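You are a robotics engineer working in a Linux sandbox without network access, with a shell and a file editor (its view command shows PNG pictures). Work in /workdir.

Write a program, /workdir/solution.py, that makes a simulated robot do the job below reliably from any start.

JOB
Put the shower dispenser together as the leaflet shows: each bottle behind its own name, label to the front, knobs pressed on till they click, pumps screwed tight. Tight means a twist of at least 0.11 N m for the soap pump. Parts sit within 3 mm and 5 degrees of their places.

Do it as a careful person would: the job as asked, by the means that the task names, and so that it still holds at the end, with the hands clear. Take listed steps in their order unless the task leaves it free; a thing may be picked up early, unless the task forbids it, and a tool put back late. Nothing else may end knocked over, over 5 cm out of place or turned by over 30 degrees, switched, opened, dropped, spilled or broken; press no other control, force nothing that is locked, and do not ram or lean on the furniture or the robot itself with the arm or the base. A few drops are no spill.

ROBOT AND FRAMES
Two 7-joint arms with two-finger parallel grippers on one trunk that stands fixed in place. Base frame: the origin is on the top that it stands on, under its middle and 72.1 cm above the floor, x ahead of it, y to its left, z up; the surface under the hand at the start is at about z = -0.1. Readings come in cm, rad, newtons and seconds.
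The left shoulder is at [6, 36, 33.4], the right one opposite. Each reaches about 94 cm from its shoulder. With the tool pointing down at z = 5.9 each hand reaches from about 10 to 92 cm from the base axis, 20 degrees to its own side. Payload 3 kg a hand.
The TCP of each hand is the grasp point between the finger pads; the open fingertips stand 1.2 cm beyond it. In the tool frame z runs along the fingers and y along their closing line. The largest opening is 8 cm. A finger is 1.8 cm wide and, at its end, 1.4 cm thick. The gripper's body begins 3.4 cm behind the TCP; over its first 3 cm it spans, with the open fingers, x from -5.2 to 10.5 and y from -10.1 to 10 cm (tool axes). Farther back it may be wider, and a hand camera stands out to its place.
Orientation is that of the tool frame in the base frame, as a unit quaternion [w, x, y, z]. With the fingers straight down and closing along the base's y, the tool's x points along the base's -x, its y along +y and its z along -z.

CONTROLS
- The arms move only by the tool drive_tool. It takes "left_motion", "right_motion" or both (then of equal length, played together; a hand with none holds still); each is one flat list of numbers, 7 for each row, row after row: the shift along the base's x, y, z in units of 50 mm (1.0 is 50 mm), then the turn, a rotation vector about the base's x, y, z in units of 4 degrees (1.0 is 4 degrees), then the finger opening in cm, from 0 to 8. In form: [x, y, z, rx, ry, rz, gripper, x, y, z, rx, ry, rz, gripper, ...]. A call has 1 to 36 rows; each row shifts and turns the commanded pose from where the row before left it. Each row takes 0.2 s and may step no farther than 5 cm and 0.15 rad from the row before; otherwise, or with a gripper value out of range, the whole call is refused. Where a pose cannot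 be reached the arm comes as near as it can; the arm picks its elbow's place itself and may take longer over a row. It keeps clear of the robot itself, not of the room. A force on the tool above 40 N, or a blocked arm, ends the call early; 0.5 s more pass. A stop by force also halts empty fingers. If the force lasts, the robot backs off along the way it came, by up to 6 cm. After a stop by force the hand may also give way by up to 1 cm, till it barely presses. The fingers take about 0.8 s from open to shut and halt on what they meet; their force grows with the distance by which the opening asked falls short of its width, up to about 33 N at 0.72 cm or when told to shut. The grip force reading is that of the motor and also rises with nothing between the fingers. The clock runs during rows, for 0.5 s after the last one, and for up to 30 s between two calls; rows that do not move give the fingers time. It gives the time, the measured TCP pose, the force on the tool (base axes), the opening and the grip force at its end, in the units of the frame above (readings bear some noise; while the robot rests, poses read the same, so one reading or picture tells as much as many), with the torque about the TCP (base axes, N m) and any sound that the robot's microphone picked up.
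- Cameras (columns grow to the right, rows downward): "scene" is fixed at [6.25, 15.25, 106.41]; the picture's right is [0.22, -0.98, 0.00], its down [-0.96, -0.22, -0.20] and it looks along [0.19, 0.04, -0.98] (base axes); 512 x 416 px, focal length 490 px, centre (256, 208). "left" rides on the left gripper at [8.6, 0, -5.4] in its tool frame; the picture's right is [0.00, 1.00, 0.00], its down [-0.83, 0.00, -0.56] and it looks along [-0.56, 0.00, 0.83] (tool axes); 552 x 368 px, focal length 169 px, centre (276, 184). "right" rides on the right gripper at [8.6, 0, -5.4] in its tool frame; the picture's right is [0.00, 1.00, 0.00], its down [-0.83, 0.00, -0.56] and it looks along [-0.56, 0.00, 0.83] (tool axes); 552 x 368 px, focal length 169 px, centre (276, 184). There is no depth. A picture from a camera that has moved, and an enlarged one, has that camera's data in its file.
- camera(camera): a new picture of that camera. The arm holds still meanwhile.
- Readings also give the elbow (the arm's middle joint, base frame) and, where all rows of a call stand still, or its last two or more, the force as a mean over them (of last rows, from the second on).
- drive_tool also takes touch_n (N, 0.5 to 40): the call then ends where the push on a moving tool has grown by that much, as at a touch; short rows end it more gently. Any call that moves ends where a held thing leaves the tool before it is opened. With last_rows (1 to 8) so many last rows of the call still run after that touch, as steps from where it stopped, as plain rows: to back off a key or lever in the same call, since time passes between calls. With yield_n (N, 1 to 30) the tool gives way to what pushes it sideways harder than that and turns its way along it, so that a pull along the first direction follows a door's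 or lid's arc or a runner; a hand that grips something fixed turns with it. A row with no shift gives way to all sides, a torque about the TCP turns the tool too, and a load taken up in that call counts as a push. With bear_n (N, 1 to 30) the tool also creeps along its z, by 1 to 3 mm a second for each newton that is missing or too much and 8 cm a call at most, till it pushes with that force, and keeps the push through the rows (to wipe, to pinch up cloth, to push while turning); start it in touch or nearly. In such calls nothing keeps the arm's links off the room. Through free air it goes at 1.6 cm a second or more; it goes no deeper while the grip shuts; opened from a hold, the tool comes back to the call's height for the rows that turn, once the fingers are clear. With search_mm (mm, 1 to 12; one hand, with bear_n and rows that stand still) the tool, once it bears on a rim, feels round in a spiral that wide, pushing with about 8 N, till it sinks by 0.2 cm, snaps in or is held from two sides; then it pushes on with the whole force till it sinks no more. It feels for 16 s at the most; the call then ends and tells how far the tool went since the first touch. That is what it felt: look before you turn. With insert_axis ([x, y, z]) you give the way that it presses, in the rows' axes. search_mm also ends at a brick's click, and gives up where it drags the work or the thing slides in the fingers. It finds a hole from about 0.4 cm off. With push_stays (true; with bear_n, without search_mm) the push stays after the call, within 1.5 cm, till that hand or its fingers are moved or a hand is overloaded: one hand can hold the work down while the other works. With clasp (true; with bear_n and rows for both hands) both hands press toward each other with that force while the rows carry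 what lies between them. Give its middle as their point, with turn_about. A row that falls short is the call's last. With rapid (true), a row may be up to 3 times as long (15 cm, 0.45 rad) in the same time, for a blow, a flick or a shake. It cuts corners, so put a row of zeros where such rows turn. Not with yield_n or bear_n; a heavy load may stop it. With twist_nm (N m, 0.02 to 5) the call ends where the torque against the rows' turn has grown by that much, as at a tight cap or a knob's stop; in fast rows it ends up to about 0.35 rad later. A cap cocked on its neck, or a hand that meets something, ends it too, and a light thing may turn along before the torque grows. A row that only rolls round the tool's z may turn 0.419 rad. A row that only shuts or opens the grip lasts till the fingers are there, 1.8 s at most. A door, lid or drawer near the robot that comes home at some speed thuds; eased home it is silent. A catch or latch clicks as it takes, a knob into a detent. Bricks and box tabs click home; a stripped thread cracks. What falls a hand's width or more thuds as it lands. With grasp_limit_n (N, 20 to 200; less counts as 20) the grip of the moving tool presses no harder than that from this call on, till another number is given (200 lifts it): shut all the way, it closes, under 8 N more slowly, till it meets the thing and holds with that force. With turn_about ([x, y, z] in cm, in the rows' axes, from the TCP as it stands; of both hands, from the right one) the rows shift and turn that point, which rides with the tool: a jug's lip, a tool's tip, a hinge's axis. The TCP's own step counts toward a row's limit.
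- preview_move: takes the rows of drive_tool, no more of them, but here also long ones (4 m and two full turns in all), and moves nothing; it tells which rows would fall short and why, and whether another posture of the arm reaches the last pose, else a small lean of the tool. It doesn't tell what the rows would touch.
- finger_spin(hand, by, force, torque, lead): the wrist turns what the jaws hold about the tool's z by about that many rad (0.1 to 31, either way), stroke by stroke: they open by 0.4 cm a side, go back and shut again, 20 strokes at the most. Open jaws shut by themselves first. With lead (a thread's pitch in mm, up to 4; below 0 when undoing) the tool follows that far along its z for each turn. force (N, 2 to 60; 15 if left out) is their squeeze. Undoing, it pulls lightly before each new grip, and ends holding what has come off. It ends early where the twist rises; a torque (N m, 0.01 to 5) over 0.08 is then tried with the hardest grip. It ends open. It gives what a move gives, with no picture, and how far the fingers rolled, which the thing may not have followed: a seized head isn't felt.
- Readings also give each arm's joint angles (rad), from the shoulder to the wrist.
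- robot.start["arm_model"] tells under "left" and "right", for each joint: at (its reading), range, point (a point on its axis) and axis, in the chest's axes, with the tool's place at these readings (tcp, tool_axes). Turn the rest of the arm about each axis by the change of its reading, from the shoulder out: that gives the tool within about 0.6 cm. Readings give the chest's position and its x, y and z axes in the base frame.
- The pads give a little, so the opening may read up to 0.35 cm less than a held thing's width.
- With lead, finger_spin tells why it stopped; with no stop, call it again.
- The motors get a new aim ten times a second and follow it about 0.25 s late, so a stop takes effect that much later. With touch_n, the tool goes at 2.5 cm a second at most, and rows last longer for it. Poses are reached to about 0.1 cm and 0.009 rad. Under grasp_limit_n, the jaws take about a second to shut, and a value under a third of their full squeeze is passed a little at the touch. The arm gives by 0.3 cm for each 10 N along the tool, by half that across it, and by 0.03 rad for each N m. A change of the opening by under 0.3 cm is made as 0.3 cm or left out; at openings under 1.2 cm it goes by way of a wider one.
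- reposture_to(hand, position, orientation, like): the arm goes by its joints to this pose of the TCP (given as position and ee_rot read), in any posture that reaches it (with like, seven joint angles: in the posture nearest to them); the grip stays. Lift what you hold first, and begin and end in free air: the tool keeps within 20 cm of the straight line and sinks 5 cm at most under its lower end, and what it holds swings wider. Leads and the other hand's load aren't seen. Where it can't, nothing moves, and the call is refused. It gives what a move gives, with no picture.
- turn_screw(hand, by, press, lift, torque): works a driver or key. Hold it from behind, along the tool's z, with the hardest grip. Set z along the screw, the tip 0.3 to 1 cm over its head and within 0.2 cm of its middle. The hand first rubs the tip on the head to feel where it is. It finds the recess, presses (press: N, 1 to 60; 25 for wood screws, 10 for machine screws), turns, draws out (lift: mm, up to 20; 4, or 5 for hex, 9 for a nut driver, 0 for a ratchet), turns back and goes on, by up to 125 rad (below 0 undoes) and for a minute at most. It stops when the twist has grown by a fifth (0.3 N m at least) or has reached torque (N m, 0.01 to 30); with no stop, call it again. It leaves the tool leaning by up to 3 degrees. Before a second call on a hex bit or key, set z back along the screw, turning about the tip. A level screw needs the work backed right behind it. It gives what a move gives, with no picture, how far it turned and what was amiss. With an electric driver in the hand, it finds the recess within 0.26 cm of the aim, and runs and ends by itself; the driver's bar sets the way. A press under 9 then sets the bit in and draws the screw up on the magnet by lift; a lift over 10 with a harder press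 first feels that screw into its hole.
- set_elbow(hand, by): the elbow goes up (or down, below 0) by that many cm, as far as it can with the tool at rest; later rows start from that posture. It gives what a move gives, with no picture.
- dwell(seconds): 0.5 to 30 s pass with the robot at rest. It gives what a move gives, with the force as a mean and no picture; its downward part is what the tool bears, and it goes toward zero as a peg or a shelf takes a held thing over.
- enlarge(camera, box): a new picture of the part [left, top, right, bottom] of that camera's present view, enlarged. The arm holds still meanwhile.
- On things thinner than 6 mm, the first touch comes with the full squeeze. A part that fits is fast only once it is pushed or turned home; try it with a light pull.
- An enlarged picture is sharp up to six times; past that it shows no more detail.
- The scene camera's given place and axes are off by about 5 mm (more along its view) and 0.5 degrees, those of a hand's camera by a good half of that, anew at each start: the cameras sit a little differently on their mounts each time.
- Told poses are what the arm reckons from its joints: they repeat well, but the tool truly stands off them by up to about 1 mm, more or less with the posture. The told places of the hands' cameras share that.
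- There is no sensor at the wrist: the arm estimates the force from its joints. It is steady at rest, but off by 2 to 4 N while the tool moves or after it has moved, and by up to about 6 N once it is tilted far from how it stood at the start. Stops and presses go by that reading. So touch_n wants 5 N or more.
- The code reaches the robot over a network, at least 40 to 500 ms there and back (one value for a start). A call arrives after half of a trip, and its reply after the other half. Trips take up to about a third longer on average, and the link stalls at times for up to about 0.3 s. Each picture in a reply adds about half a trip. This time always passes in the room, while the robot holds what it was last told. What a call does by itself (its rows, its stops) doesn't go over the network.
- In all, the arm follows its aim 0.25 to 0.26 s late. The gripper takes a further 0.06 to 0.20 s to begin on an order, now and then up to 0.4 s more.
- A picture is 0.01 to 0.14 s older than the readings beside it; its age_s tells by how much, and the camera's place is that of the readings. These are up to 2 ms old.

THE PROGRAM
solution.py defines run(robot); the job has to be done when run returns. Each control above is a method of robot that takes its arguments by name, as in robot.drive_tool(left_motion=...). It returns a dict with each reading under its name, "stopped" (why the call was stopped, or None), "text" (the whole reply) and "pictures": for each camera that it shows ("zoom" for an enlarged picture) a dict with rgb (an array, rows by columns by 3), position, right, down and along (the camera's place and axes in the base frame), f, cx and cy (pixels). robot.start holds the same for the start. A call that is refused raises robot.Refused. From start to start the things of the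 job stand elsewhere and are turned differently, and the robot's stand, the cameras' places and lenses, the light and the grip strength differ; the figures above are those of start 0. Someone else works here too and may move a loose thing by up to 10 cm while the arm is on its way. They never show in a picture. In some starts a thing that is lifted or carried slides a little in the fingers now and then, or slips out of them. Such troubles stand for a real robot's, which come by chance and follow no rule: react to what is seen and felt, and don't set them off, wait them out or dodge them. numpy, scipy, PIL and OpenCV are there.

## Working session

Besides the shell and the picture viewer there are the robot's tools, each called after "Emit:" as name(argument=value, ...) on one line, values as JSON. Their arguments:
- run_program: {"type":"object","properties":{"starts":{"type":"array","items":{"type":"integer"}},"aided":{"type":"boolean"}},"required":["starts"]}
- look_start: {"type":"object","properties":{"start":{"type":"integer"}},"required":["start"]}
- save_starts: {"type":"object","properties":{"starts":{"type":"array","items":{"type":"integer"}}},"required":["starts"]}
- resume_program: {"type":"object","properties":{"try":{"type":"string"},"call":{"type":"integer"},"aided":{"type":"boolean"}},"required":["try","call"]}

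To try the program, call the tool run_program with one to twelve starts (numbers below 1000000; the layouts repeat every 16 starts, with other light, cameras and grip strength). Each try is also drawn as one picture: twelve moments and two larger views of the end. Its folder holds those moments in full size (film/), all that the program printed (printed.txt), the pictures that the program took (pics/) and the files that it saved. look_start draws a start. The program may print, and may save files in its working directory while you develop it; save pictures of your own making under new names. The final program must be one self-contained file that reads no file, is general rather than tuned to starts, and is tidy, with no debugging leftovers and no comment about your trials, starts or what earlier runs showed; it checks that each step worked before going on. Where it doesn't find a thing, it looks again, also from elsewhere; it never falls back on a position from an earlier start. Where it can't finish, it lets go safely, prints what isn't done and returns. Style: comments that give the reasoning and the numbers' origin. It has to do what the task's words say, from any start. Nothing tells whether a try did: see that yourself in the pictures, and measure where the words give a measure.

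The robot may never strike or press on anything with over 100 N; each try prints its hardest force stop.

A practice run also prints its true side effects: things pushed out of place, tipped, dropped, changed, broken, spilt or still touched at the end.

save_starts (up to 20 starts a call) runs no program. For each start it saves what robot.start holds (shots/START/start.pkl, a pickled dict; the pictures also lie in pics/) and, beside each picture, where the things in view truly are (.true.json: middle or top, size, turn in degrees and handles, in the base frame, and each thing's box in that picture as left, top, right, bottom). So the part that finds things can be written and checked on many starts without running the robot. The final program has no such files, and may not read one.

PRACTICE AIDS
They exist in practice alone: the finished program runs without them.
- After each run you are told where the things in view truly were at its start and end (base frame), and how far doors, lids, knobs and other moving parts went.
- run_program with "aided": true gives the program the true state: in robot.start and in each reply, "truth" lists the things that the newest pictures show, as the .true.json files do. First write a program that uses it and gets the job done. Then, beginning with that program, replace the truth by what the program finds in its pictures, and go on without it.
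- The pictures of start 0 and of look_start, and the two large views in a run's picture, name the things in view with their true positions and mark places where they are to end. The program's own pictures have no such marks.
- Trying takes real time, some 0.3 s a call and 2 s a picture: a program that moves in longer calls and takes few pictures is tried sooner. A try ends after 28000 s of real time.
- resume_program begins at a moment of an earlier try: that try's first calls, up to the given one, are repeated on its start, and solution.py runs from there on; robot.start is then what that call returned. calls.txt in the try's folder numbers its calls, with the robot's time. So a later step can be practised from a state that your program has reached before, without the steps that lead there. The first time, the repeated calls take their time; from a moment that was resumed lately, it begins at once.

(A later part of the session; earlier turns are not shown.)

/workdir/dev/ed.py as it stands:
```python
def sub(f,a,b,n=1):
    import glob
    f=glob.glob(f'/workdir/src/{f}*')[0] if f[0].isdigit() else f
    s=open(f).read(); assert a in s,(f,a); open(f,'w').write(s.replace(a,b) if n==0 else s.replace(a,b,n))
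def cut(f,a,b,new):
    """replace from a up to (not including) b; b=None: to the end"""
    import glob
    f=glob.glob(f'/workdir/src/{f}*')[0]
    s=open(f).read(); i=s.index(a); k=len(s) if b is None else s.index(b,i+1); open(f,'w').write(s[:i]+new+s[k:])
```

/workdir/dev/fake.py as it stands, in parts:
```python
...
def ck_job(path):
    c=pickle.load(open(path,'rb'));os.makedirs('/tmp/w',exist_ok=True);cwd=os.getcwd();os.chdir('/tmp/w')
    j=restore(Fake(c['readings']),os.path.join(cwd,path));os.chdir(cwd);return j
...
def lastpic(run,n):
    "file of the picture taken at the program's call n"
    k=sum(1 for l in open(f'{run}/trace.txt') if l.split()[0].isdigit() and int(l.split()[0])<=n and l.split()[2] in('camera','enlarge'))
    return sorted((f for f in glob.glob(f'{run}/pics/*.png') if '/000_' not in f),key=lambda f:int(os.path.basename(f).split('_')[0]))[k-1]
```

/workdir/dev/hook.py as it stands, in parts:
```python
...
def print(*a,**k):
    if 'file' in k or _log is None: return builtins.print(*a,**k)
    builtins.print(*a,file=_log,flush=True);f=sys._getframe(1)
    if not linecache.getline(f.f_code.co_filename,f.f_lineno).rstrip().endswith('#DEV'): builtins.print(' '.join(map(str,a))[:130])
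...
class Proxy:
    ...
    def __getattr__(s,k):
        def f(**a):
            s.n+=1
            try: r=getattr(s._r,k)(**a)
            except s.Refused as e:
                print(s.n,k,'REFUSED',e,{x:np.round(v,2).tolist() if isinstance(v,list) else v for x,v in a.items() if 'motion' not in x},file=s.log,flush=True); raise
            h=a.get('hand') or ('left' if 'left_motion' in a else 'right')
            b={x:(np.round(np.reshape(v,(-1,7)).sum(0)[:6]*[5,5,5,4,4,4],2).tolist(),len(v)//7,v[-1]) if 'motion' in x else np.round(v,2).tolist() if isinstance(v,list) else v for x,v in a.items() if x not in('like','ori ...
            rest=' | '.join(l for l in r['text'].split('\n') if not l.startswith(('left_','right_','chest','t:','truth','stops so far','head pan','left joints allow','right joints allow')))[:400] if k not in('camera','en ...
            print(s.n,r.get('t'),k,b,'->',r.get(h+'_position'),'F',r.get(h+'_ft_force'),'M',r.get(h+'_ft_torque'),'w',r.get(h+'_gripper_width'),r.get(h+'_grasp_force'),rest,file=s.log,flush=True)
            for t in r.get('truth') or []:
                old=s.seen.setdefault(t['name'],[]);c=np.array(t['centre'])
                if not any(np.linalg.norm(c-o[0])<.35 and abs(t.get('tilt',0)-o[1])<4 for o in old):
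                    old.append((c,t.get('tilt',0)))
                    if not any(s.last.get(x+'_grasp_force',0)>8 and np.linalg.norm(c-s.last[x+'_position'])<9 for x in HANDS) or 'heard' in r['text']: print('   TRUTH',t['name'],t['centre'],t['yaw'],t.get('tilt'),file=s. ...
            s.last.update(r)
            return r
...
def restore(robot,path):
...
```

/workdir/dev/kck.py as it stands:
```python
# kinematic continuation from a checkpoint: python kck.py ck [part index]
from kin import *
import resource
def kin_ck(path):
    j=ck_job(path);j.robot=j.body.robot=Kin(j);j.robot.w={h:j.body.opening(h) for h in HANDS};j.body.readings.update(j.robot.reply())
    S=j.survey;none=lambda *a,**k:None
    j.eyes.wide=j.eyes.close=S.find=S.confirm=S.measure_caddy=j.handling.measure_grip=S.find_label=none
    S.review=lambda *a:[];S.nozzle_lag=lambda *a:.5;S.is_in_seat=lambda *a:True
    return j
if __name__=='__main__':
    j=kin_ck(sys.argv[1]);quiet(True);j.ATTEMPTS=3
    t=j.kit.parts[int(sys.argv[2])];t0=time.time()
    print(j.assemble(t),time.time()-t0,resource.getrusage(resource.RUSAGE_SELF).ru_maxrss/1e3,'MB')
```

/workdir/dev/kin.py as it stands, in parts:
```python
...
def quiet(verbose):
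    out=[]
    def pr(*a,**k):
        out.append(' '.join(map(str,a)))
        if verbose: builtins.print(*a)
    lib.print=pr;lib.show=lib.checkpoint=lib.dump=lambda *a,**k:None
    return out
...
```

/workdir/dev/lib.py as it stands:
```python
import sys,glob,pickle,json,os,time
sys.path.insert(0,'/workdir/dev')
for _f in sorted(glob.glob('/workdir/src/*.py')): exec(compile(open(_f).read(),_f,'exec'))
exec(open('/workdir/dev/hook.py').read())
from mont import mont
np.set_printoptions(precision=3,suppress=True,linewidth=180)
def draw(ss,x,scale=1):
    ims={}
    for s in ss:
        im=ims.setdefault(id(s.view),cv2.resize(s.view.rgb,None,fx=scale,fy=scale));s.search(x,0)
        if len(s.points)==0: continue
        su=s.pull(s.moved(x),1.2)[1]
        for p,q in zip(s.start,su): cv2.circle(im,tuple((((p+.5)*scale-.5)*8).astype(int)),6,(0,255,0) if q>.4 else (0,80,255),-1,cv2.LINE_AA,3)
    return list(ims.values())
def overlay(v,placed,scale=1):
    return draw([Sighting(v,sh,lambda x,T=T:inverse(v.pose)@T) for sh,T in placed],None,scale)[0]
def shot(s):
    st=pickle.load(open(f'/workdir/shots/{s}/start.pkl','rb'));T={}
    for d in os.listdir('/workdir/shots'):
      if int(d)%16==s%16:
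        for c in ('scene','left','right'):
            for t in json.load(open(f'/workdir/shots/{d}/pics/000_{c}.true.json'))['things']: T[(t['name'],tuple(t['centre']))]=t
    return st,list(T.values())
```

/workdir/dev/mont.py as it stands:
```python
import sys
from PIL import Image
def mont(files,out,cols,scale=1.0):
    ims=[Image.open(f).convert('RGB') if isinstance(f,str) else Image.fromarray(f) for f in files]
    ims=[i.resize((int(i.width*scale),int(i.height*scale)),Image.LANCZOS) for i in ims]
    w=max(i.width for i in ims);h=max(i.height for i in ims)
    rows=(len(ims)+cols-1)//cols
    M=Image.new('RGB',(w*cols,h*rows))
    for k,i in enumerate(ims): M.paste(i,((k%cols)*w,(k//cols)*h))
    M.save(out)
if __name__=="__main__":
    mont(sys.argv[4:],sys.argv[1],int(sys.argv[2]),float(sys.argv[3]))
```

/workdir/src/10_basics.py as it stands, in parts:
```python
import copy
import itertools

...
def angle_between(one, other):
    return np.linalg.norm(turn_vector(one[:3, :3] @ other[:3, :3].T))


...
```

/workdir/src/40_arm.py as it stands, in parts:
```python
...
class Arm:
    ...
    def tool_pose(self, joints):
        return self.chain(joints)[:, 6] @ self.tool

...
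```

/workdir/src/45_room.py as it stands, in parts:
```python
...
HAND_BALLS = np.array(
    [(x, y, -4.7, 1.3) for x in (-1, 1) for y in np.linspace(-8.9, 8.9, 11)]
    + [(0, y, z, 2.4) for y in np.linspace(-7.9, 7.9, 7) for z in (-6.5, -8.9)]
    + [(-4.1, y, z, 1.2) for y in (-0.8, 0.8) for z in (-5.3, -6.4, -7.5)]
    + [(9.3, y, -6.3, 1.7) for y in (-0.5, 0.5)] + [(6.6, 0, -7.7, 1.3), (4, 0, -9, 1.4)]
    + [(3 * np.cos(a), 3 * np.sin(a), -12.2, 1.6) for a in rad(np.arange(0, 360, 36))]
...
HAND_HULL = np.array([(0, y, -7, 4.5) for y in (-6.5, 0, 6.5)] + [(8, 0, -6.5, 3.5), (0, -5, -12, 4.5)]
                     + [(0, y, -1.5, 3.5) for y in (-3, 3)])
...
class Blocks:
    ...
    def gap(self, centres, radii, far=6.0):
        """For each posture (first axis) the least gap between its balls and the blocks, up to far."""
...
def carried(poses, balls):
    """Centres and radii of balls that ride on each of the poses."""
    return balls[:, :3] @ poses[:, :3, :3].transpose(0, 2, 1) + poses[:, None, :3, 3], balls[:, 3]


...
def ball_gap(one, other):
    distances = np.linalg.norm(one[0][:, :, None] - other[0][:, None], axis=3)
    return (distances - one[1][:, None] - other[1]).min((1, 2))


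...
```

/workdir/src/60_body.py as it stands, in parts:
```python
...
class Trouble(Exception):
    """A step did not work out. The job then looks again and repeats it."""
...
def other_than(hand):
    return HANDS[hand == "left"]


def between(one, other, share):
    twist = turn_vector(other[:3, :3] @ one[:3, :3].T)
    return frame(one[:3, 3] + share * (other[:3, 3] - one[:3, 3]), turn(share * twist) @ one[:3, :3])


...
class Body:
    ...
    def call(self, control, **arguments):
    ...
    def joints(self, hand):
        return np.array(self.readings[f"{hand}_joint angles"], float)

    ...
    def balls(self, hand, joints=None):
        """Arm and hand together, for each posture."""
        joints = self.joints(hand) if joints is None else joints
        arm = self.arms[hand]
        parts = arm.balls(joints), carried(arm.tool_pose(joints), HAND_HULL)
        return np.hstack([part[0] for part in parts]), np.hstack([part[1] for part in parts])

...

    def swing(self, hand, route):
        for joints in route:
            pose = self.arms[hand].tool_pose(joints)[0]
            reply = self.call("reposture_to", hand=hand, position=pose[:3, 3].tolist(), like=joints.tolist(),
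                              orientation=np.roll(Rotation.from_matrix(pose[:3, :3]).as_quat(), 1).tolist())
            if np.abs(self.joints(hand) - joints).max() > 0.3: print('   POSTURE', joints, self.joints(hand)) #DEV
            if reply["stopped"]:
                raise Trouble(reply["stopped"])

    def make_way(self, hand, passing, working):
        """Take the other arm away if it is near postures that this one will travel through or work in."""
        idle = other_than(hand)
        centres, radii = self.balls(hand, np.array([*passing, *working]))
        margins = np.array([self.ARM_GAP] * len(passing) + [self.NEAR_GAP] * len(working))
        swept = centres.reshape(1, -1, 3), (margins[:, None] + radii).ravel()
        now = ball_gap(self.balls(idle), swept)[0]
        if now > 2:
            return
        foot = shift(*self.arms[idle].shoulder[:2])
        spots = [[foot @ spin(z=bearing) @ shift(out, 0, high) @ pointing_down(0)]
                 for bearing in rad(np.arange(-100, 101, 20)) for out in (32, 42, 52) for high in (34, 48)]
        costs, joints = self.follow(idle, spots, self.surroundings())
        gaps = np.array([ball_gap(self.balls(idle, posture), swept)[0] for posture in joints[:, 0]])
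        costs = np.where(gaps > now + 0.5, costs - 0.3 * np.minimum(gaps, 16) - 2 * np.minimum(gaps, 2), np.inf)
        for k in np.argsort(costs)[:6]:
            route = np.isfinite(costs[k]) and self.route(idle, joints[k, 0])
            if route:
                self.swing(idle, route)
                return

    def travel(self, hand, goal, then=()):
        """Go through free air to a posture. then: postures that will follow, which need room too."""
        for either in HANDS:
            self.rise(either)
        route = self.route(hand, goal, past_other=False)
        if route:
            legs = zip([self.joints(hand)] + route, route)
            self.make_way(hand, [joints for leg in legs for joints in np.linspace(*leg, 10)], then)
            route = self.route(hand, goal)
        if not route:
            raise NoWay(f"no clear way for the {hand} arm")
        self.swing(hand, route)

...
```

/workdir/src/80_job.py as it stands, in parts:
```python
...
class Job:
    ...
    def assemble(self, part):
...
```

View /tmp/m.png

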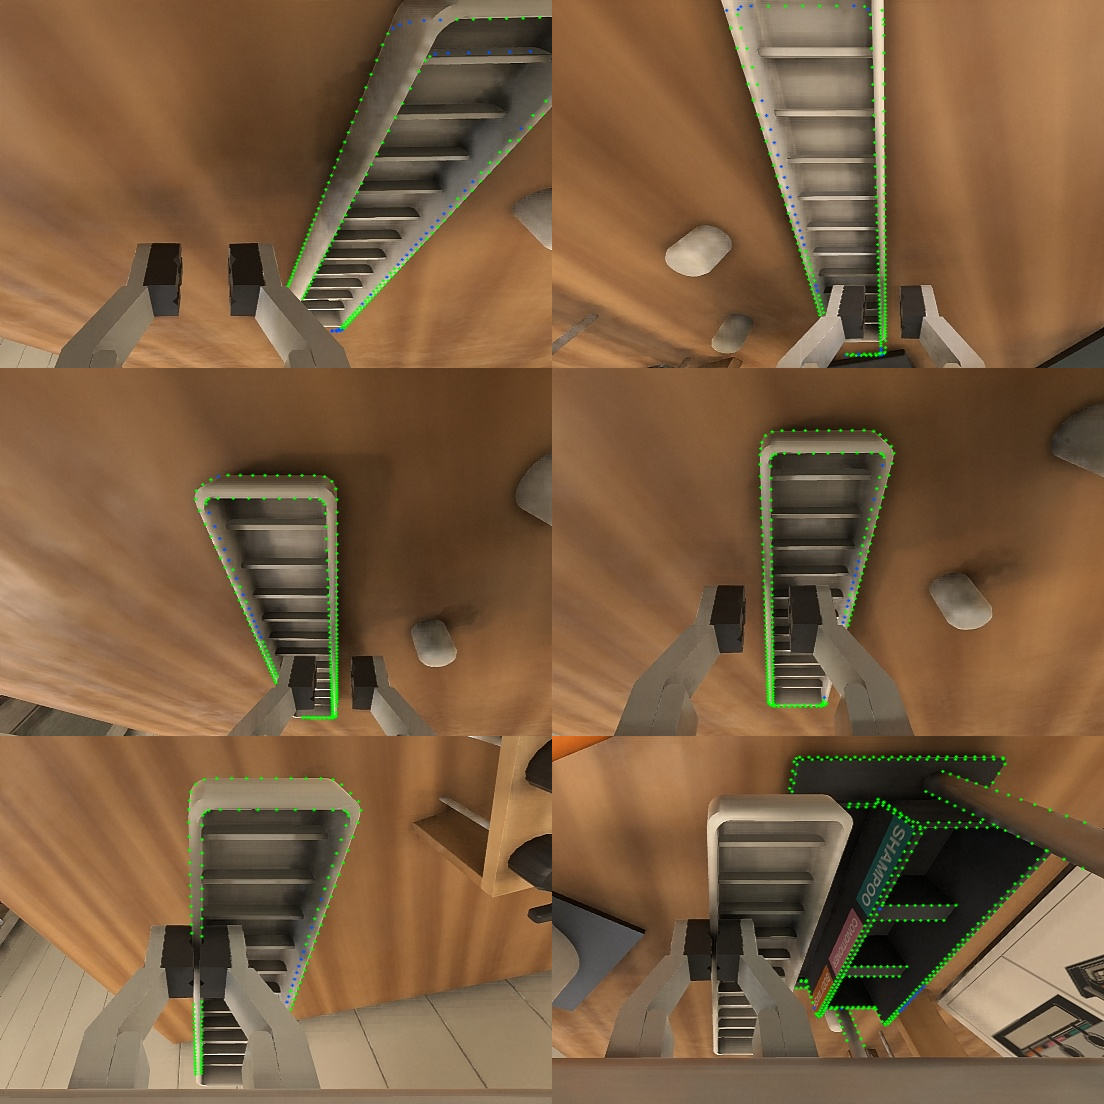

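```bash
cd /workdir; cat > dev/t11.py <<'EOF'
from fake import *
import re
for run,ck in (('028_start4','t65'),('028_start7',None),('028_start9','t90')):
    run='runs/'+run
    ck=ck or sorted((os.path.basename(f)[3:-4] for f in glob.glob(run+'/ck_t*')),key=lambda s:int(s[1:]))[0]
    j=ck_job(f'{run}/ck_{ck}.pkl');b=j.body
    print(run,ck,b.joints('left'),b.joints('right'),b.arms['right'].low,b.arms['right'].high)
    n=0
    for l in open(run+'/trace.txt'):
        if 'REFUSED' in l and n<7:
            d=eval(l[l.index('{'):]);h=d['hand'];a=b.arms[h];q=np.linspace(b.joints(h),d['like'],40);n+=1
            T=a.tool_pose(q);tips=T[:,:3,3]
            c,r=b.balls(h,q);links=np.r_[a.ball_links,np.full(len(HAND_HULL),7)]
            of=lambda f,l:(c[:,(links>=f)&(links<=l)],r[(links>=f)&(links<=l)])
            body=carried(T,HAND_BALLS)
            g=lambda v:f'{v[0]:.1f}/{v.min():.1f}'
            print(l.split()[0],h,d['like'],'off',np.linalg.norm(tips-np.linspace(tips[0],tips[-1],40),axis=1).max().round(1),'sink',(min(tips[[0,-1],2])-tips[:,2].min()).round(1),'other',g(ball_gap((c,r),b.balls(other_than(h)))),'01-56',g(ball_gap(of(0,1),of(5,6))),'03-hand',g(ball_gap(of(0,3),body)),'4-hand',g(ball_gap(of(4,4),body)),'foot',g(b.feet[h].gap(*of(4,6),20.)),g(b.feet[h].gap(*body,20.)),'tilt',np.degrees(np.arccos(-T[:,2,2])).max().round())
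EOF
python dev/t11.py; grep -n "reposture" runs/028_start4/trace.txt | grep -v REFUSED | sed -n 10,20p | cut -c1-150
```

```text
runs/028_start4 t65 [ 0.777 -0.829  0.496  1.984  0.38   1.894 -0.489] [-0.946 -0.443 -0.115  2.876 -2.459 -0.222  0.033] [-2.862 -1.728 -2.862  0.105 -2.862 -0.576 -3.648] [2.862 1.728 2.862 3.037 2.862 3.124 2.077]
54 right [0.4, -0.44, 0.01, 2.87, 0.01, 0.64, 1.51] off 14.3 sink 0.0 other 21.8/21.7 01-56 7.7/7.7 03-hand 11.6/11.6 4-hand 3.7/0.9 foot 7.2/5.0 11.0/11.0 tilt 41.0
56 right [-0.04, -0.43, 0.14, 2.68, -0.43, 0.62, -1.1] off 10.8 sink 0.0 other 21.8/21.2 01-56 7.7/7.7 03-hand 11.6/11.6 4-hand 3.7/1.9 foot 7.2/7.2 11.0/11.0 tilt 46.0
57 right [-0.12, -0.35, 0.19, 2.73, -0.62, 0.48, -0.83] off 8.7 sink 0.0 other 21.8/21.4 01-56 7.7/7.7 03-hand 11.6/11.6 4-hand 3.7/2.4 foot 7.2/6.8 11.0/11.0 tilt 43.0
58 right [0.27, -0.78, -0.2, 2.64, -0.51, 1.05, -1.09] off 14.1 sink 0.0 other 21.8/20.8 01-56 7.7/7.7 03-hand 11.6/11.6 4-hand 3.7/1.9 foot 7.2/7.2 11.0/11.0 tilt 56.0
59 right [-0.14, -0.52, 0.11, 2.51, -0.21, 0.98, -1.04] off 14.7 sink 0.0 other 21.8/20.6 01-56 7.7/7.7 03-hand 11.6/11.6 4-hand 3.7/2.0 foot 7.2/7.2 11.0/11.0 tilt 52.0
60 right [0.33, -0.33, -0.03, 2.55, -0.4, 0.87, -0.5] off 15.0 sink 0.0 other 21.8/21.8 01-56 7.7/7.7 03-hand 11.6/11.6 4-hand 3.7/3.0 foot 7.2/7.2 11.0/11.0 tilt 47.0
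61 right [-0.3, -0.38, 0.08, 2.68, -0.19, 0.84, 0.5] off 11.7 sink 0.0 other 21.8/21.6 01-56 7.7/7.7 03-hand 11.6/11.6 4-hand 3.7/3.6 foot 7.2/6.9 11.0/11.0 tilt 45.0
runs/028_start7 t91 [-0.506 -0.806  0.333  2.354  0.237  1.569 -0.271] [-1.326  0.784  2.745  2.925  2.686 -0.49  -0.407] [-2.862 -1.728 -2.862  0.105 -2.862 -0.576 -3.648] [2.862 1.728 2.862 3.037 2.862 3.124 2.077]
76 right [0.27, 0.21, 0.45, 2.16, 0.05, 0.76, 1.52] off 14.2 sink 3.6 other 29.8/18.2 01-56 3.4/3.4 03-hand 3.2/3.2 4-hand 3.3/0.9 foot 5.1/5.1 4.1/4.1 tilt 49.0
79 right [0.27, 0.16, 0.58, 2.18, 0.12, 0.99, 0.38] off 14.9 sink 2.9 other 29.8/16.1 01-56 3.4/3.4 03-hand 3.2/3.2 4-hand 3.3/3.3 foot 5.1/5.1 4.1/4.1 tilt 53.0
81 right [0.11, -0.26, 0.83, 2.36, 0.15, 1.25, -0.35] off 17.2 sink 6.2 other 29.8/13.6 01-56 3.4/3.4 03-hand 3.2/3.2 4-hand 3.3/3.3 foot 5.1/5.1 4.1/4.1 tilt 47.0
82 right [-0.88, 0.62, 1.89, 2.54, -0.08, 0.82, -0.93] off 14.8 sink 0.0 other 29.8/14.2 01-56 3.4/3.4 03-hand 3.2/3.2 4-hand 3.3/2.2 foot 5.1/5.1 4.1/4.1 tilt 62.0
84 right [0.35, 0.17, 0.47, 2.09, -0.37, 0.8, -2.21] off 15.8 sink 3.7 other 29.8/14.5 01-56 3.4/3.4 03-hand 3.2/3.2 4-hand 3.3/1.8 foot 5.1/5.1 4.1/4.1 tilt 49.0
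86 right [0.2, 0.35, 0.96, 2.13, -0.03, 0.73, -1.33] off 12.2 sink 0.0 other 29.8/7.2 01-56 3.4/3.4 03-hand 3.2/3.2 4-hand 3.3/1.8 foot 5.1/5.1 4.1/4.1 tilt 56.0
88 left [-0.07, -1.57, 0.63, 2.23, 0.87, 2.27, -1.16] off 7.9 sink 0.0 other 29.8/11.1 01-56 29.5/27.8 03-hand 21.3/14.6 4-hand 3.6/1.7 foot 20.0/20.0 20.0/20.0 tilt 4.0
runs/028_start9 t90 [ 1.164  0.881  0.044  1.098 -0.037  1.162 -0.047] [-0.354 -0.133  0.003  1.84   0.     1.435  0.   ] [-2.862 -1.728 -2.862  0.105 -2.862 -0.576 -3.648] [2.862 1.728 2.862 3.037 2.862 3.124 2.077]
90 right [-1.05, -0.75, -0.0, 2.37, -0.0, 1.53, 0.0] off 4.4 sink 0.0 other 11.3/7.6 01-56 37.4/29.3 03-hand 25.1/22.5 4-hand 3.7/3.7 foot 20.0/20.0 20.0/20.0 tilt 0.0
91 right [-1.05, -0.75, -0.0, 2.37, -0.0, 1.53, 0.0] off 4.4 sink 0.0 other 11.3/7.6 01-56 37.4/29.3 03-hand 25.1/22.5 4-hand 3.7/3.7 foot 20.0/20.0 20.0/20.0 tilt 0.0
92 right [-1.05, -0.75, -0.0, 2.37, -0.0, 1.53, 0.0] off 4.4 sink 0.0 other 11.3/7.6 01-56 37.4/29.3 03-hand 25.1/22.5 4-hand 3.7/3.7 foot 20.0/20.0 20.0/20.0 tilt 0.0
49:37 57.9 reposture_to {'hand': 'right', 'position': [28.23, -57.01, 21.57]} -> [28.14, -56.99, 21.59] F [1.0, 0.2, 0.0] M [0.1, 0.23, -0.04] w 8.01 
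69:55 93.4 reposture_to {'hand': 'left', 'position': [38.02, 36.0, 48.0]} -> [37.99, 36.06, 48.0] F [-0.2, 1.1, 0.4] M [-0.02, -0.28, 0.06] w 8.01 0.1
76:62 101.8 reposture_to {'hand': 'left', 'position': [0.46, 4.48, 48.0]} -> [0.42, 4.5, 48.0] F [0.4, 2.0, 0.7] M [-0.31, -0.03, 0.2] w 8.01 0.1 
89:75 117.6 reposture_to {'hand': 'right', 'position': [30.0, -54.7, 21.16]} -> [30.01, -54.68, 21.19] F [-0.3, 0.5, -1.3] M [-0.26, -0.03, -0.03] w 0
94:80 125.0 reposture_to {'hand': 'right', 'position': [30.01, -54.65, 21.16]} -> [30.0, -54.7, 21.19] F [-0.4, 0.5, -1.4] M [-0.26, -0.05, -0.04] w 0
103:89 137.2 reposture_to {'hand': 'right', 'position': [42.31, -50.77, 24.82]} -> [42.34, -50.73, 24.89] F [0.4, -0.5, -0.4] M [-0.07, 0.2, -0.15] w 
107:92 145.3 reposture_to {'hand': 'right', 'position': [31.76, 10.76, 45.95]} -> [31.76, 10.75, 45.99] F [1.6, -2.0, -1.2] M [0.21, 0.37, 0.17] w 0.2
109:93 150.3 reposture_to {'hand': 'right', 'position': [49.04, 25.05, 21.85]} -> [48.97, 25.03, 21.88] F [0.9, 0.2, -0.7] M [0.01, 0.24, 0.06] w 0.22
111:94 151.6 reposture_to {'hand': 'right', 'position': [47.36, 30.99, 19.08]} -> [47.44, 30.98, 19.07] F [-0.6, 1.3, -1.5] M [0.0, 0.02, 0.06] w 0.22
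122:104 172.5 reposture_to {'hand': 'right', 'position': [56.44, -3.52, 29.76]} -> [56.44, -3.55, 29.8] F [0.5, 1.1, 0.6] M [-0.09, 0.26, -0.05] w 1.7
123:105 175.2 reposture_to {'hand': 'right', 'position': [45.84, -69.42, 34.0]} -> [45.78, -69.49, 34.01] F [0.1, 0.2, 0.0] M [-0.07, 0.17, -0.03] w 1
```

```bash
cd /workdir; cat > dev/t11.py <<'EOF'
from fake import *
def rep(b,h,q0,q1,tag):
    a=b.arms[h];q=np.linspace(q0,q1,40);T=a.tool_pose(q);tips=T[:,:3,3]
    c,r=b.balls(h,q);links=np.r_[a.ball_links,np.full(len(HAND_HULL),7)]
    of=lambda f,l:(c[:,(links>=f)&(links<=l)],r[(links>=f)&(links<=l)])
    g=lambda v:f'{v[0]:.1f}/{v.min():.1f}/{v[-1]:.1f}'
    ang=[np.degrees(angle_between(T[k],between(T[0],T[-1],k/39))) for k in range(40)]
    print(tag,np.round(q1,2),'01-4',g(ball_gap(of(0,1),of(4,4))),'0-4',g(ball_gap(of(0,0),of(4,4))),'01-5',g(ball_gap(of(0,1),of(5,5))),'tilt',g(np.degrees(np.arccos(-T[:,2,2]))),'dev',round(max(ang)))
j=ck_job('runs/028_start4/ck_t65.pkl');b=j.body;n=0
for l in open('runs/028_start4/trace.txt'):
    if 'REFUSED' in l and n<12:
        d=eval(l[l.index('{'):]);n+=1
        rep(b,d['hand'],b.joints(d['hand']),d['like'],l.split()[0])
j0=ck_job('runs/028_start4/ck_0.pkl');rep(b,'right',b.joints('right'),j0.body.joints('right'),'ok')
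EOF
python dev/t11.py;  sed -n '/^70 /,/^90 /p' runs/028_start10/trace.txt | grep reposture| cut -c1-200; sed -n '/^74 /,/^100 /p' runs/028_start7/trace.txt | grep reposture| cut -c1-200;
```

```text
54 [ 0.4  -0.44  0.01  2.87  0.01  0.64  1.51] 01-4 8.0/5.5/8.6 0-4 8.5/5.5/14.9 01-5 7.7/7.7/14.8 tilt 32.3/4.1/4.1 dev 26
56 [-0.04 -0.43  0.14  2.68 -0.43  0.62 -1.1 ] 01-4 8.0/7.3/11.1 0-4 8.5/7.6/17.5 01-5 7.7/7.7/21.1 tilt 32.3/24.8/24.8 dev 17
57 [-0.12 -0.35  0.19  2.73 -0.62  0.48 -0.83] 01-4 8.0/6.9/10.4 0-4 8.5/7.3/15.5 01-5 7.7/7.7/19.5 tilt 32.3/27.9/27.9 dev 13
58 [ 0.27 -0.78 -0.2   2.64 -0.51  1.05 -1.09] 01-4 8.0/7.5/11.6 0-4 8.5/7.8/17.5 01-5 7.7/7.7/22.2 tilt 32.3/23.0/23.0 dev 29
59 [-0.14 -0.52  0.11  2.51 -0.21  0.98 -1.04] 01-4 8.0/7.8/13.1 0-4 8.5/8.4/21.5 01-5 7.7/7.7/25.7 tilt 32.3/16.6/16.6 dev 28
60 [ 0.33 -0.33 -0.03  2.55 -0.4   0.87 -0.5 ] 01-4 8.0/7.8/12.7 0-4 8.5/8.3/20.0 01-5 7.7/7.7/25.2 tilt 32.3/17.5/17.5 dev 22
61 [-0.3  -0.38  0.08  2.68 -0.19  0.84  0.5 ] 01-4 8.0/7.2/11.1 0-4 8.5/7.4/18.5 01-5 7.7/7.7/21.0 tilt 32.3/9.8/9.8 dev 20
63 [ 0.32 -0.58 -0.34  2.72 -0.53  0.67 -2.01] 01-4 8.0/7.0/10.6 0-4 8.5/7.0/15.5 01-5 7.7/7.7/18.7 tilt 32.3/22.2/22.2 dev 20
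65 [ 0.49 -0.24 -0.12  2.62 -0.32  0.57 -1.98] 01-4 8.0/7.5/11.8 0-4 8.5/7.8/18.8 01-5 7.7/7.7/22.8 tilt 32.3/14.6/14.6 dev 17
66 [ 0.2  -0.3   0.06  2.68  0.03  0.75  1.34] 01-4 8.0/7.1/11.1 0-4 8.5/7.2/18.5 01-5 7.7/7.7/20.8 tilt 32.3/0.7/0.7 dev 26
67 [-0.14 -0.21 -0.19  2.1  -0.41  1.12 -0.25] 01-4 8.0/8.0/17.3 0-4 8.5/8.5/27.7 01-5 7.7/7.7/34.4 tilt 32.3/20.9/20.9 dev 28
68 [ 0.21 -0.42  0.11  2.64 -0.55  0.64 -1.22] 01-4 8.0/7.6/11.6 0-4 8.5/8.0/17.8 01-5 7.7/7.7/22.5 tilt 32.3/28.8/28.8 dev 16
ok [ 0.34 -0.4  -0.06  2.85 -0.32  0.84 -0.82] 01-4 8.0/5.7/8.8 0-4 8.5/5.7/14.0 01-5 7.7/7.7/15.5 tilt 32.3/14.2/14.2 dev 20
76 159.9 reposture_to {'hand': 'right', 'position': [29.58, -65.19, 34.55]} -> [29.57, -65.15, 34.48] F [1.5, 1.8, -0.5] M [-0.01, 0.12, -0.32] w 1.72 0.1 
77 reposture_to REFUSED it found no way there; nothing moved {'hand': 'right', 'position': [25.21, -54.15, 22.06], 'like': [-1.04, -0.37, -0.39, 2.95, -2.23, -0.53, -0.49], 'orientation': [0.19, -0.62
78 163.3 reposture_to {'hand': 'right', 'position': [18.85, -73.55, 26.01]} -> [18.89, -73.55, 25.99] F [0.5, -0.6, -1.1] M [-0.04, 0.11, -0.11] w 1.72 0.1 
80 167.6 reposture_to {'hand': 'right', 'position': [61.39, -47.98, 26.27]} -> [61.34, -48.02, 26.2] F [0.7, 0.0, -0.6] M [0.0, 0.0, -0.28] w 1.72 0.1 
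81 172.2 reposture_to {'hand': 'right', 'position': [24.48, -59.51, 20.57]} -> [24.49, -59.53, 20.6] F [2.2, 0.8, -0.7] M [-0.01, 0.17, -0.22] w 1.72 0.1 
86 reposture_to REFUSED it found no way there; nothing moved {'hand': 'right', 'position': [24.35, -53.23, 19.54], 'like': [-0.65, -0.35, -0.87, 2.98, -2.28, -0.44, -3.53], 'orientation': [0.19, 0.78,
87 187.6 reposture_to {'hand': 'right', 'position': [26.72, -61.56, 21.4]} -> [26.75, -61.63, 21.36] F [1.5, 0.9, -0.5] M [-0.2, 0.18, -0.17] w 1.72 0.1 
74 164.5 reposture_to {'hand': 'left', 'position': [37.99, 36.01, 48.0]} -> [37.97, 35.99, 48.0] F [0.0, 0.4, -0.3] M [0.0, 0.06, 0.17] w 8.0 0.1 
75 168.5 reposture_to {'hand': 'right', 'position': [32.62, -28.99, 19.99]} -> [32.57, -28.96, 19.95] F [1.1, -0.7, 0.7] M [-0.02, -0.07, 0.04] w 0.22 28.2 
76 reposture_to REFUSED it found no way there; nothing moved {'hand': 'right', 'position': [47.82, 2.43, 21.66], 'like': [0.27, 0.21, 0.45, 2.16, 0.05, 0.76, 1.52], 'orientation': [-0.05, 0.41, 0.91, 
77 172.6 reposture_to {'hand': 'left', 'position': [58.0, 36.01, 48.0]} -> [58.05, 36.03, 48.03] F [-0.8, -0.3, -0.7] M [-0.12, -0.05, 0.07] w 8.0 0.0 
78 176.7 reposture_to {'hand': 'right', 'position': [33.93, -26.61, 25.19]} -> [33.92, -26.63, 25.2] F [-0.8, 0.2, 0.6] M [-0.03, -0.1, -0.06] w 0.22 28.5 
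79 reposture_to REFUSED it found no way there; nothing moved {'hand': 'right', 'position': [38.3, 4.08, 21.95], 'like': [0.27, 0.16, 0.58, 2.18, 0.12, 0.99, 0.38], 'orientation': [-0.12, -0.2, 0.97, 0
80 182.5 reposture_to {'hand': 'right', 'position': [29.21, -7.13, 21.18]} -> [29.18, -7.07, 21.2] F [0.0, -2.8, 1.9] M [0.12, -0.24, -0.02] w 0.22 28.0 
81 reposture_to REFUSED it found no way there; nothing moved {'hand': 'right', 'position': [29.84, -2.31, 27.92], 'like': [0.11, -0.26, 0.83, 2.36, 0.15, 1.25, -0.35], 'orientation': [-0.13, -0.55, 0.
82 reposture_to REFUSED it found no way there; nothing moved {'hand': 'right', 'position': [23.42, 4.2, 26.04], 'like': [-0.88, 0.62, 1.89, 2.54, -0.08, 0.82, -0.93], 'orientation': [0.01, 0.83, -0.5,
83 191.0 reposture_to {'hand': 'right', 'position': [28.91, -5.94, 35.39]} -> [28.86, -5.96, 35.34] F [-0.5, -1.7, 1.2] M [-0.09, -0.24, -0.13] w 0.22 28.2 
84 reposture_to REFUSED it found no way there; nothing moved {'hand': 'right', 'position': [48.82, 5.48, 26.76], 'like': [0.35, 0.17, 0.47, 2.09, -0.37, 0.8, -2.21], 'orientation': [0.02, 0.99, 0.06, 
85 194.3 reposture_to {'hand': 'right', 'position': [10.97, -16.96, 17.34]} -> [10.93, -16.97, 17.25] F [1.7, 1.7, 1.4] M [-0.27, 0.05, 0.01] w 0.22 27.8 
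86 reposture_to REFUSED it found no way there; nothing moved {'hand': 'right', 'position': [27.95, 17.96, 22.47], 'like': [0.2, 0.35, 0.96, 2.13, -0.03, 0.73, -1.33], 'orientation': [-0.05, 0.94, -0.3
87 198.9 reposture_to {'hand': 'left', 'position': [32.09, 11.81, 53.64]} -> [32.04, 11.73, 53.62] F [0.1, 1.6, 0.3] M [-0.05, 0.23, -0.15] w 8.0 0.1 
88 reposture_to REFUSED it found no way there; nothing moved {'hand': 'left', 'position': [0.44, 4.5, 48.0], 'like': [-0.07, -1.57, 0.63, 2.23, 0.87, 2.27, -1.16], 'orientation': [-0.0, 0.77, 0.64, -0
89 202.6 reposture_to {'hand': 'left', 'position': [37.99, 36.01, 48.0]} -> [37.98, 35.99, 47.97] F [-1.2, -0.7, 0.8] M [-0.11, -0.24, -0.22] w 8.0 0.1 
90 206.5 reposture_to {'hand': 'right', 'position': [12.34, -12.82, 24.19]} -> [12.4, -12.84, 24.19] F [-2.6, -0.6, 0.2] M [0.0, -0.33, -0.27] w 0.22 28.4 
91 reposture_to REFUSED it found no way there; nothing moved {'hand': 'right', 'position': [32.93, 2.4, 21.05], 'like': [-0.24, -0.06, 1.17, 2.43, 0.2, 0.81, 0.49], 'orientation': [-0.05, -0.15, 0.99,
92 210.0 reposture_to {'hand': 'left', 'position': [54.86, 18.23, 48.0]} -> [54.85, 18.23, 47.99] F [-0.3, 1.3, -1.1] M [-0.2, 0.11, 0.14] w 8.0 0.0 
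93 213.1 reposture_to {'hand': 'right', 'position': [19.85, 10.6, 23.1]} -> [19.84, 10.61, 23.12] F [-0.5, -0.4, 2.9] M [-0.42, -0.49, -0.33] w 0.22 28.0 
94 reposture_to REFUSED it found no way there; nothing moved {'hand': 'right', 'position': [22.34, -4.64, 29.39], 'like': [0.25, -0.37, 0.85, 2.4, 0.09, 1.47, -0.36], 'orientation': [-0.18, -0.6, 0.76
95 217.9 reposture_to {'hand': 'left', 'position': [37.99, 36.01, 48.0]} -> [37.96, 36.03, 47.97] F [-0.2, -1.3, -0.1] M [0.31, -0.08, 0.06] w 8.0 0.1 
96 222.8 reposture_to {'hand': 'right', 'position': [49.72, 11.91, 26.36]} -> [49.68, 11.94, 26.35] F [0.2, -0.5, 0.8] M [-0.24, -0.11, 0.1] w 0.22 27.7 
97 224.3 reposture_to {'hand': 'right', 'position': [52.17, 14.68, 18.31]} -> [52.18, 14.67, 18.32] F [-0.3, -0.3, 3.4] M [-0.03, -0.29, 0.14] w 0.22 27.9 
```

```bash
cd /workdir; cat dev/build.sh; cat > dev/r1.py <<'EOF'
def run(robot):
    j=restore(robot,'/workdir/runs/028_start4/ck_t65.pkl');b=j.body;a=b.arms['right']
    q0=b.joints('right');print(q0)
    def go(q):
        try: b.swing('right',[q]);return True
        except NoWay: return False
    for goal in ([0.4,-0.44,0.01,2.87,0.01,0.64,1.51],[-0.14,-0.21,-0.19,2.1,-0.41,1.12,-0.25]):
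        for n in (1,2,4):
            qs=np.linspace(q0,goal,n+1);k=0
            while k<n and go(qs[k+1]): k+=1
            print(n,'reached',k,b.joints('right'))
            while k>0 and go(qs[k-1]): k-=1
            print('  back',k)
        for s in (.8,.65,.5,.35):
            ok=go(q0+s*(np.array(goal)-q0));print('share',s,ok)
            if ok: print(go(q0));break
EOF
dev/build.sh dev/r1.py; sed -n '53,58p' runs/028_start4/calls.txt
```

```text
#!/bin/bash
# usage: dev/build.sh [dev run file]   (no argument: the final program, #DEV lines stripped)
cd /workdir
if [ -z "$1" ]; then cat src/*.py | grep -v '#DEV$' > solution.py; else cat src/*.py dev/hook.py "$@" > solution.py; fi
python -m py_compile solution.py && wc -l solution.py
2398 solution.py
53 88.3 s enlarge
54 93.4 s reposture_to
55 101.8 s reposture_to
56 104.0 s drive_tool
57 117.6 s reposture_to
58 125.0 s reposture_to
```

```bash
cd /workdir/dev; python - <<'EOF'
from ed import *
sub('hook.py',"                print(s.n,k,'REFUSED'","                s.n-=1;print('   ',s.n,k,s.last.get(a.get('hand','')+'_joint angles'),'REFUSED'")
sub('hook.py',"for x,v in a.items() if 'motion' not in x}","for x,v in a.items() if 'motion' not in x and x!='orientation'}")
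sub('hook.py',"if x not in('like','orientation')}","if x not in('orientation',)}")
EOF
cd ..; dev/build.sh dev/r1.py
```

```text
2398 solution.py
```

Emit:
resume_program(try="028_start4", call=56)

```text
start 4: the program ran to its end; ended at 130 s after 29 calls; force stops 0; side effects: sd drip is still touched; picture: runs/029_start4/film.png
truly, at the start (base frame, cm): dispenser caddy middle [39.7, -20.9, 6.0], turned -63.0 degrees; drip dish middle [21.3, -45.5, 0.7], turned -73.0 degrees; shampoo bottle middle [31.1, 10.2, 5.9], turned -77.0 degrees; conditioner bottle middle [19.7, 11.1, 5.9], turned -118.0 degrees; body wash bottle middle [22.7, -3.3, 5.9], turned -79.0 degrees; locking bar middle [44.3, 10.0, 1.3], turned -96.0 degrees; lock knob middle [23.1, -30.2, 1.0], turned -125.0 degrees; lock knob middle [29.9, -47.1, 1.0], turned -107.0 degrees; soap pump middle [39.5, -40.5, 7.2], turned -95.0 degrees; soap pump middle [38.8, -47.5, 7.2], turned -95.0 degrees; soap pump middle [38.2, -54.5, 7.2], turned -95.0 degrees; leaflet middle [63.5, -32.3, 13.2], turned -95.0 degrees
truly, at the end (base frame, cm): dispenser caddy middle [39.7, -20.9, 6.0], turned -63.0 degrees; drip dish middle [27.1, -57.3, 19.6], turned -103.0 degrees; shampoo bottle middle [31.1, 10.2, 5.9], turned -77.0 degrees; conditioner bottle middle [19.7, 11.1, 5.9], turned -118.0 degrees; body wash bottle middle [22.7, -3.3, 5.9], turned -79.0 degrees; locking bar middle [44.3, 10.0, 1.3], turned -96.0 degrees; lock knob middle [23.1, -30.2, 1.0], turned -125.0 degrees; lock knob middle [29.9, -47.1, 1.0], turned -107.0 degrees; soap pump middle [39.5, -40.5, 7.2], turned -95.0 degrees; soap pump middle [38.8, -47.5, 7.2], turned -95.0 degrees; soap pump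 middle [38.2, -54.5, 7.2], turned -95.0 degrees; leaflet middle [63.5, -32.3, 13.2], turned -95.0 degrees
[-0.95 -0.44 -0.12  2.88 -2.46 -0.22  0.03]
1 reached 0 [-0.95 -0.44 -0.12  2.88 -2.46 -0.22  0.03]
  back 0
2 reached 0 [-0.95 -0.44 -0.12  2.88 -2.46 -0.22  0.03]
  back 0
4 reached 4 [ 0.4  -0.44  0.01  2.87  0.01  0.64  1.51]
  back 0
share 0.8 False
share 0.65 False
share 0.5 False
share 0.35 False
1 reached 0 [-0.95 -0.45 -0.12  2.88 -2.44 -0.22  0.  ]
  back 0
2 reached 0 [-0.95 -0.45 -0.12  2.88 -2.44 -0.22  0.  ]
  back 0
4 reached 4 [-0.16 -0.21 -0.17  2.1  -0.4   1.12 -0.25]
  back 0
share 0.8 False
share 0.65 False
share 0.5 False
share 0.35 True
True
```

```bash
cd /workdir/dev; python - <<'EOF'
from ed import *
cut('60','    def swing(self','    def make_way(','''    def swing(self, hand, route, splits=3):
        for joints in route:
            pose = self.arms[hand].tool_pose(joints)[0]
            try:
                reply = self.call("reposture_to", hand=hand, position=pose[:3, 3].tolist(), like=joints.tolist(),
                                  orientation=np.roll(Rotation.from_matrix(pose[:3, :3]).as_quat(), 1).tolist())
            except NoWay:
                # A long swing that the robot refuses with a load often goes in shorter ones.
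                if not splits:
                    raise
                self.swing(hand, [(self.joints(hand) + joints) / 2, joints], splits - 1)
                continue
            if np.abs(self.joints(hand) - joints).max() > 0.3: print('   POSTURE', joints, self.joints(hand)) #DEV
            if reply["stopped"]:
                raise Trouble(reply["stopped"])

''')
EOF
cd ..; cat > dev/t11.py <<'EOF'
from kck import *
j=kin_ck('runs/028_start9/ck_t90.pkl');quiet(True);b=j.body
r0=b.route
def route(hand,goal,past_other=True):
    t=time.time();r=r0(hand,goal,past_other);print('   route',hand,b.joints(hand),goal,past_other,r and len(r),round(time.time()-t,1),'gap',ball_gap(b.balls(hand,np.array([b.joints(hand),goal])),b.balls(other_than(hand))));return r
b.route=route;j.ATTEMPTS=1
j.assemble(j.kit.dish)
EOF
python dev/t11.py | cut -c1-200 | head -30
```

```text
   route left [ 1.164  0.881  0.044  1.098 -0.037  1.162 -0.047] [ 1.315  0.025 -0.004  2.419 -0.058  0.73   0.376] False 3 0.1 gap [11.336  5.885]
   route right [-0.354 -0.133  0.003  1.84   0.     1.435  0.   ] [-1.047 -0.751 -0.     2.365 -0.     1.527  0.   ] True 1 0.0 gap [11.336  7.62 ]
   route left [ 1.164  0.881  0.044  1.098 -0.037  1.162 -0.047] [ 1.315  0.025 -0.004  2.419 -0.058  0.73   0.376] True 3 0.1 gap [7.62  8.219]
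   legs 2 drift [ 0.003 -0.    -0.002  0.     0.002 -0.    -0.002] [ 1.281  0.421 -0.001  2.301 -0.002  0.421  0.364]
   lowered [0.01 -0.00 -0.00 yaw -0.0 tilt 0.0] [-0.8  2.  -1.7] False
   lowered [0.00 0.00 -0.50 yaw 0.0 tilt 0.0] [-0.8  2.  -1.7] False
   route right [-1.047 -0.751 -0.     2.365 -0.     1.527  0.   ] [ 0.209 -1.083  0.786  2.997  0.812  1.375  0.347] False 2 0.0 gap [ 8.219 -5.291]
   route left [ 1.319  0.025 -0.008  2.419 -0.058  0.73   0.376] [-0.018 -0.874  0.456  2.348  0.345  1.612 -0.397] True 1 0.0 gap [ 8.219 28.29 ]
   route right [-1.047 -0.751 -0.     2.365 -0.     1.527  0.   ] [ 0.209 -1.083  0.786  2.997  0.812  1.375  0.347] True 2 0.0 gap [28.29  17.403]
```

```bash
cd /workdir/dev; python - <<'EOF'
from ed import *
cut('60','        gaps = np.array([ball_gap(self.balls(idle, posture), swept)[0]','    def travel(','''        gaps, beside = np.array([[ball_gap(self.balls(idle, posture), other)[0] for other in (swept, self.balls(hand))]
                                 for posture in joints[:, 0]]).T
        costs = np.where((gaps > now + 0.5) & (beside > self.ARM_GAP),
                         costs - 0.3 * np.minimum(gaps, 16) - 2 * np.minimum(gaps, 2), np.inf)
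        for k in np.argsort(costs)[:6]:
            route = np.isfinite(costs[k]) and self.route(idle, joints[k, 0])
            if route:
                with contextlib.suppress(NoWay):
                    return self.swing(idle, route)

''')
sub('10','import copy\n','import contextlib\nimport copy\n')
EOF
cd ..; sed -n '/^checkpoint 1/,$p' runs/028_start7/log.txt | cut -c1-200 | head -24;  grep -B3 -A6 "thud\|fell\|left the" runs/028_start7/trace.txt | cut -c1-240|tail -24; python dev/mont.py /tmp/m.png 2 1.2 $(ls runs/028_start7/pics/*.png | sort -t/ -k4 -n | tail -4)
```

```text
checkpoint 1 call 153
find shampoo bottle 0.69 [18.07 6.30 -0.73 yaw 107.5 tilt 0.0]
   label shampoo bottle [0. 0. 0. 0.] [   0.    0. 1863.    0.] [ 0.    0.    1.   -0.36]
take shampoo bottle right 0.55 [0.00 0.00 10.70 yaw -60.0 tilt 180.0] [ 1.26  0.16  0.03  2.6  -0.01  0.38  0.47]
   legs 2 drift [-0.04 -0.    0.04 -0.01 -0.01  0.01  0.01]
find shampoo bottle 0.68 [18.08 6.29 -0.75 yaw -72.5 tilt 0.0]
   label shampoo bottle [0. 0. 0. 0.] [1317.    0.    0.    0.] [ 1.   -0.36  0.    0.  ]
   width 2.38
shampoo bottle: the shampoo bottle slipped out of the fingers
TROUBLE at call 171
checkpoint t171 call 171
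   review conditioner bottle 0.23 1.0
find shampoo bottle 0.47 [20.04 4.98 1.90 yaw 114.8 tilt 90.0]
   label shampoo bottle [0. 0. 0. 1.] [  0.   0.   0. 244.] [ 0.   -0.    0.   -0.61]
shampoo bottle: the shampoo bottle is out of reach
TROUBLE at call 177
checkpoint t177 call 177
shampoo bottle: the shampoo bottle is out of reach
TROUBLE at call 177
checkpoint t177 call 177
shampoo bottle: the shampoo bottle is out of reach
TROUBLE at call 177
checkpoint t177 call 177
shampoo bottle: the shampoo bottle is out of reach
168 356.6 drive_tool {'right_motion': ([0.01, -0.03, -3.21, 0.21, 0.09, -0.12], 7, 3.8), 'touch_n': 7.0} -> [18.1, 6.31, 9.89] F [1.8, 0.4, 1.7] M [-0.06, 0.01, 0.07] w 3.76 0.1 
169 358.7 drive_tool {'right_motion': ([0.0, 0.0, 0.0, 0.0, 0.0, 0.0], 4, 0.0), 'grasp_limit_n': 200.0} -> [18.09, 6.31, 9.9] F [1.7, 0.8, 1.7] M [-0.09, -0.01, 0.05] w 2.38 27.9 
170 360.8 drive_tool {'right_motion': ([0.0, 0.0, 3.26, 0.0, 0.0, 0.0], 4, 0.0), 'touch_n': 12.0} -> [18.11, 6.26, 13.18] F [0.2, 0.1, 0.6] M [-0.03, -0.02, -0.2] w 2.38 27.7 
171 362.1 drive_tool {'right_motion': ([-0.07, 0.01, 13.95, 0.05, -0.11, 0.1], 6, 0.0)} -> [18.03, 6.3, 20.53] F [1.7, 0.4, 1.3] M [-0.18, 0.02, -0.17] w 0.0 21.5 stopped in row 4 (right hand): the held thing left the tool; the commanded po
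   TRUTH shampoo bottle [17.6, 10.2, 4.9] -64.0 46
   TRUTH conditioner bottle [13.2, 17.0, 5.1] -80.0 0
172 364.0 drive_tool {'right_motion': ([0.0, 0.0, 0.0, 0.0, 0.0, 0.0], 4, 1.0)} -> [18.03, 6.3, 20.56] F [1.4, 0.9, 1.2] M [-0.24, 0.12, -0.26] w 1.0 0.1 
173 365.6 reposture_to {'hand': 'left', 'position': [54.86, 18.23, 48.0]} -> [54.87, 18.27, 48.0] F [-1.4, -0.4, -0.2] M [0.09, -0.12, -0.15] w 0.98 0.1 
174 367.2 reposture_to {'hand': 'right', 'position': [24.55, 9.74, 22.34]} -> [24.59, 9.72, 22.33] F [1.0, -1.7, 1.3] M [0.17, 0.01, -0.15] w 1.0 0.1 
175 368.6 dwell {'seconds': 0.5} -> [24.55, 9.72, 22.35] F [1.0, -1.4, 1.4] M [0.14, 0.01, -0.15] w 1.0 0.0 
```

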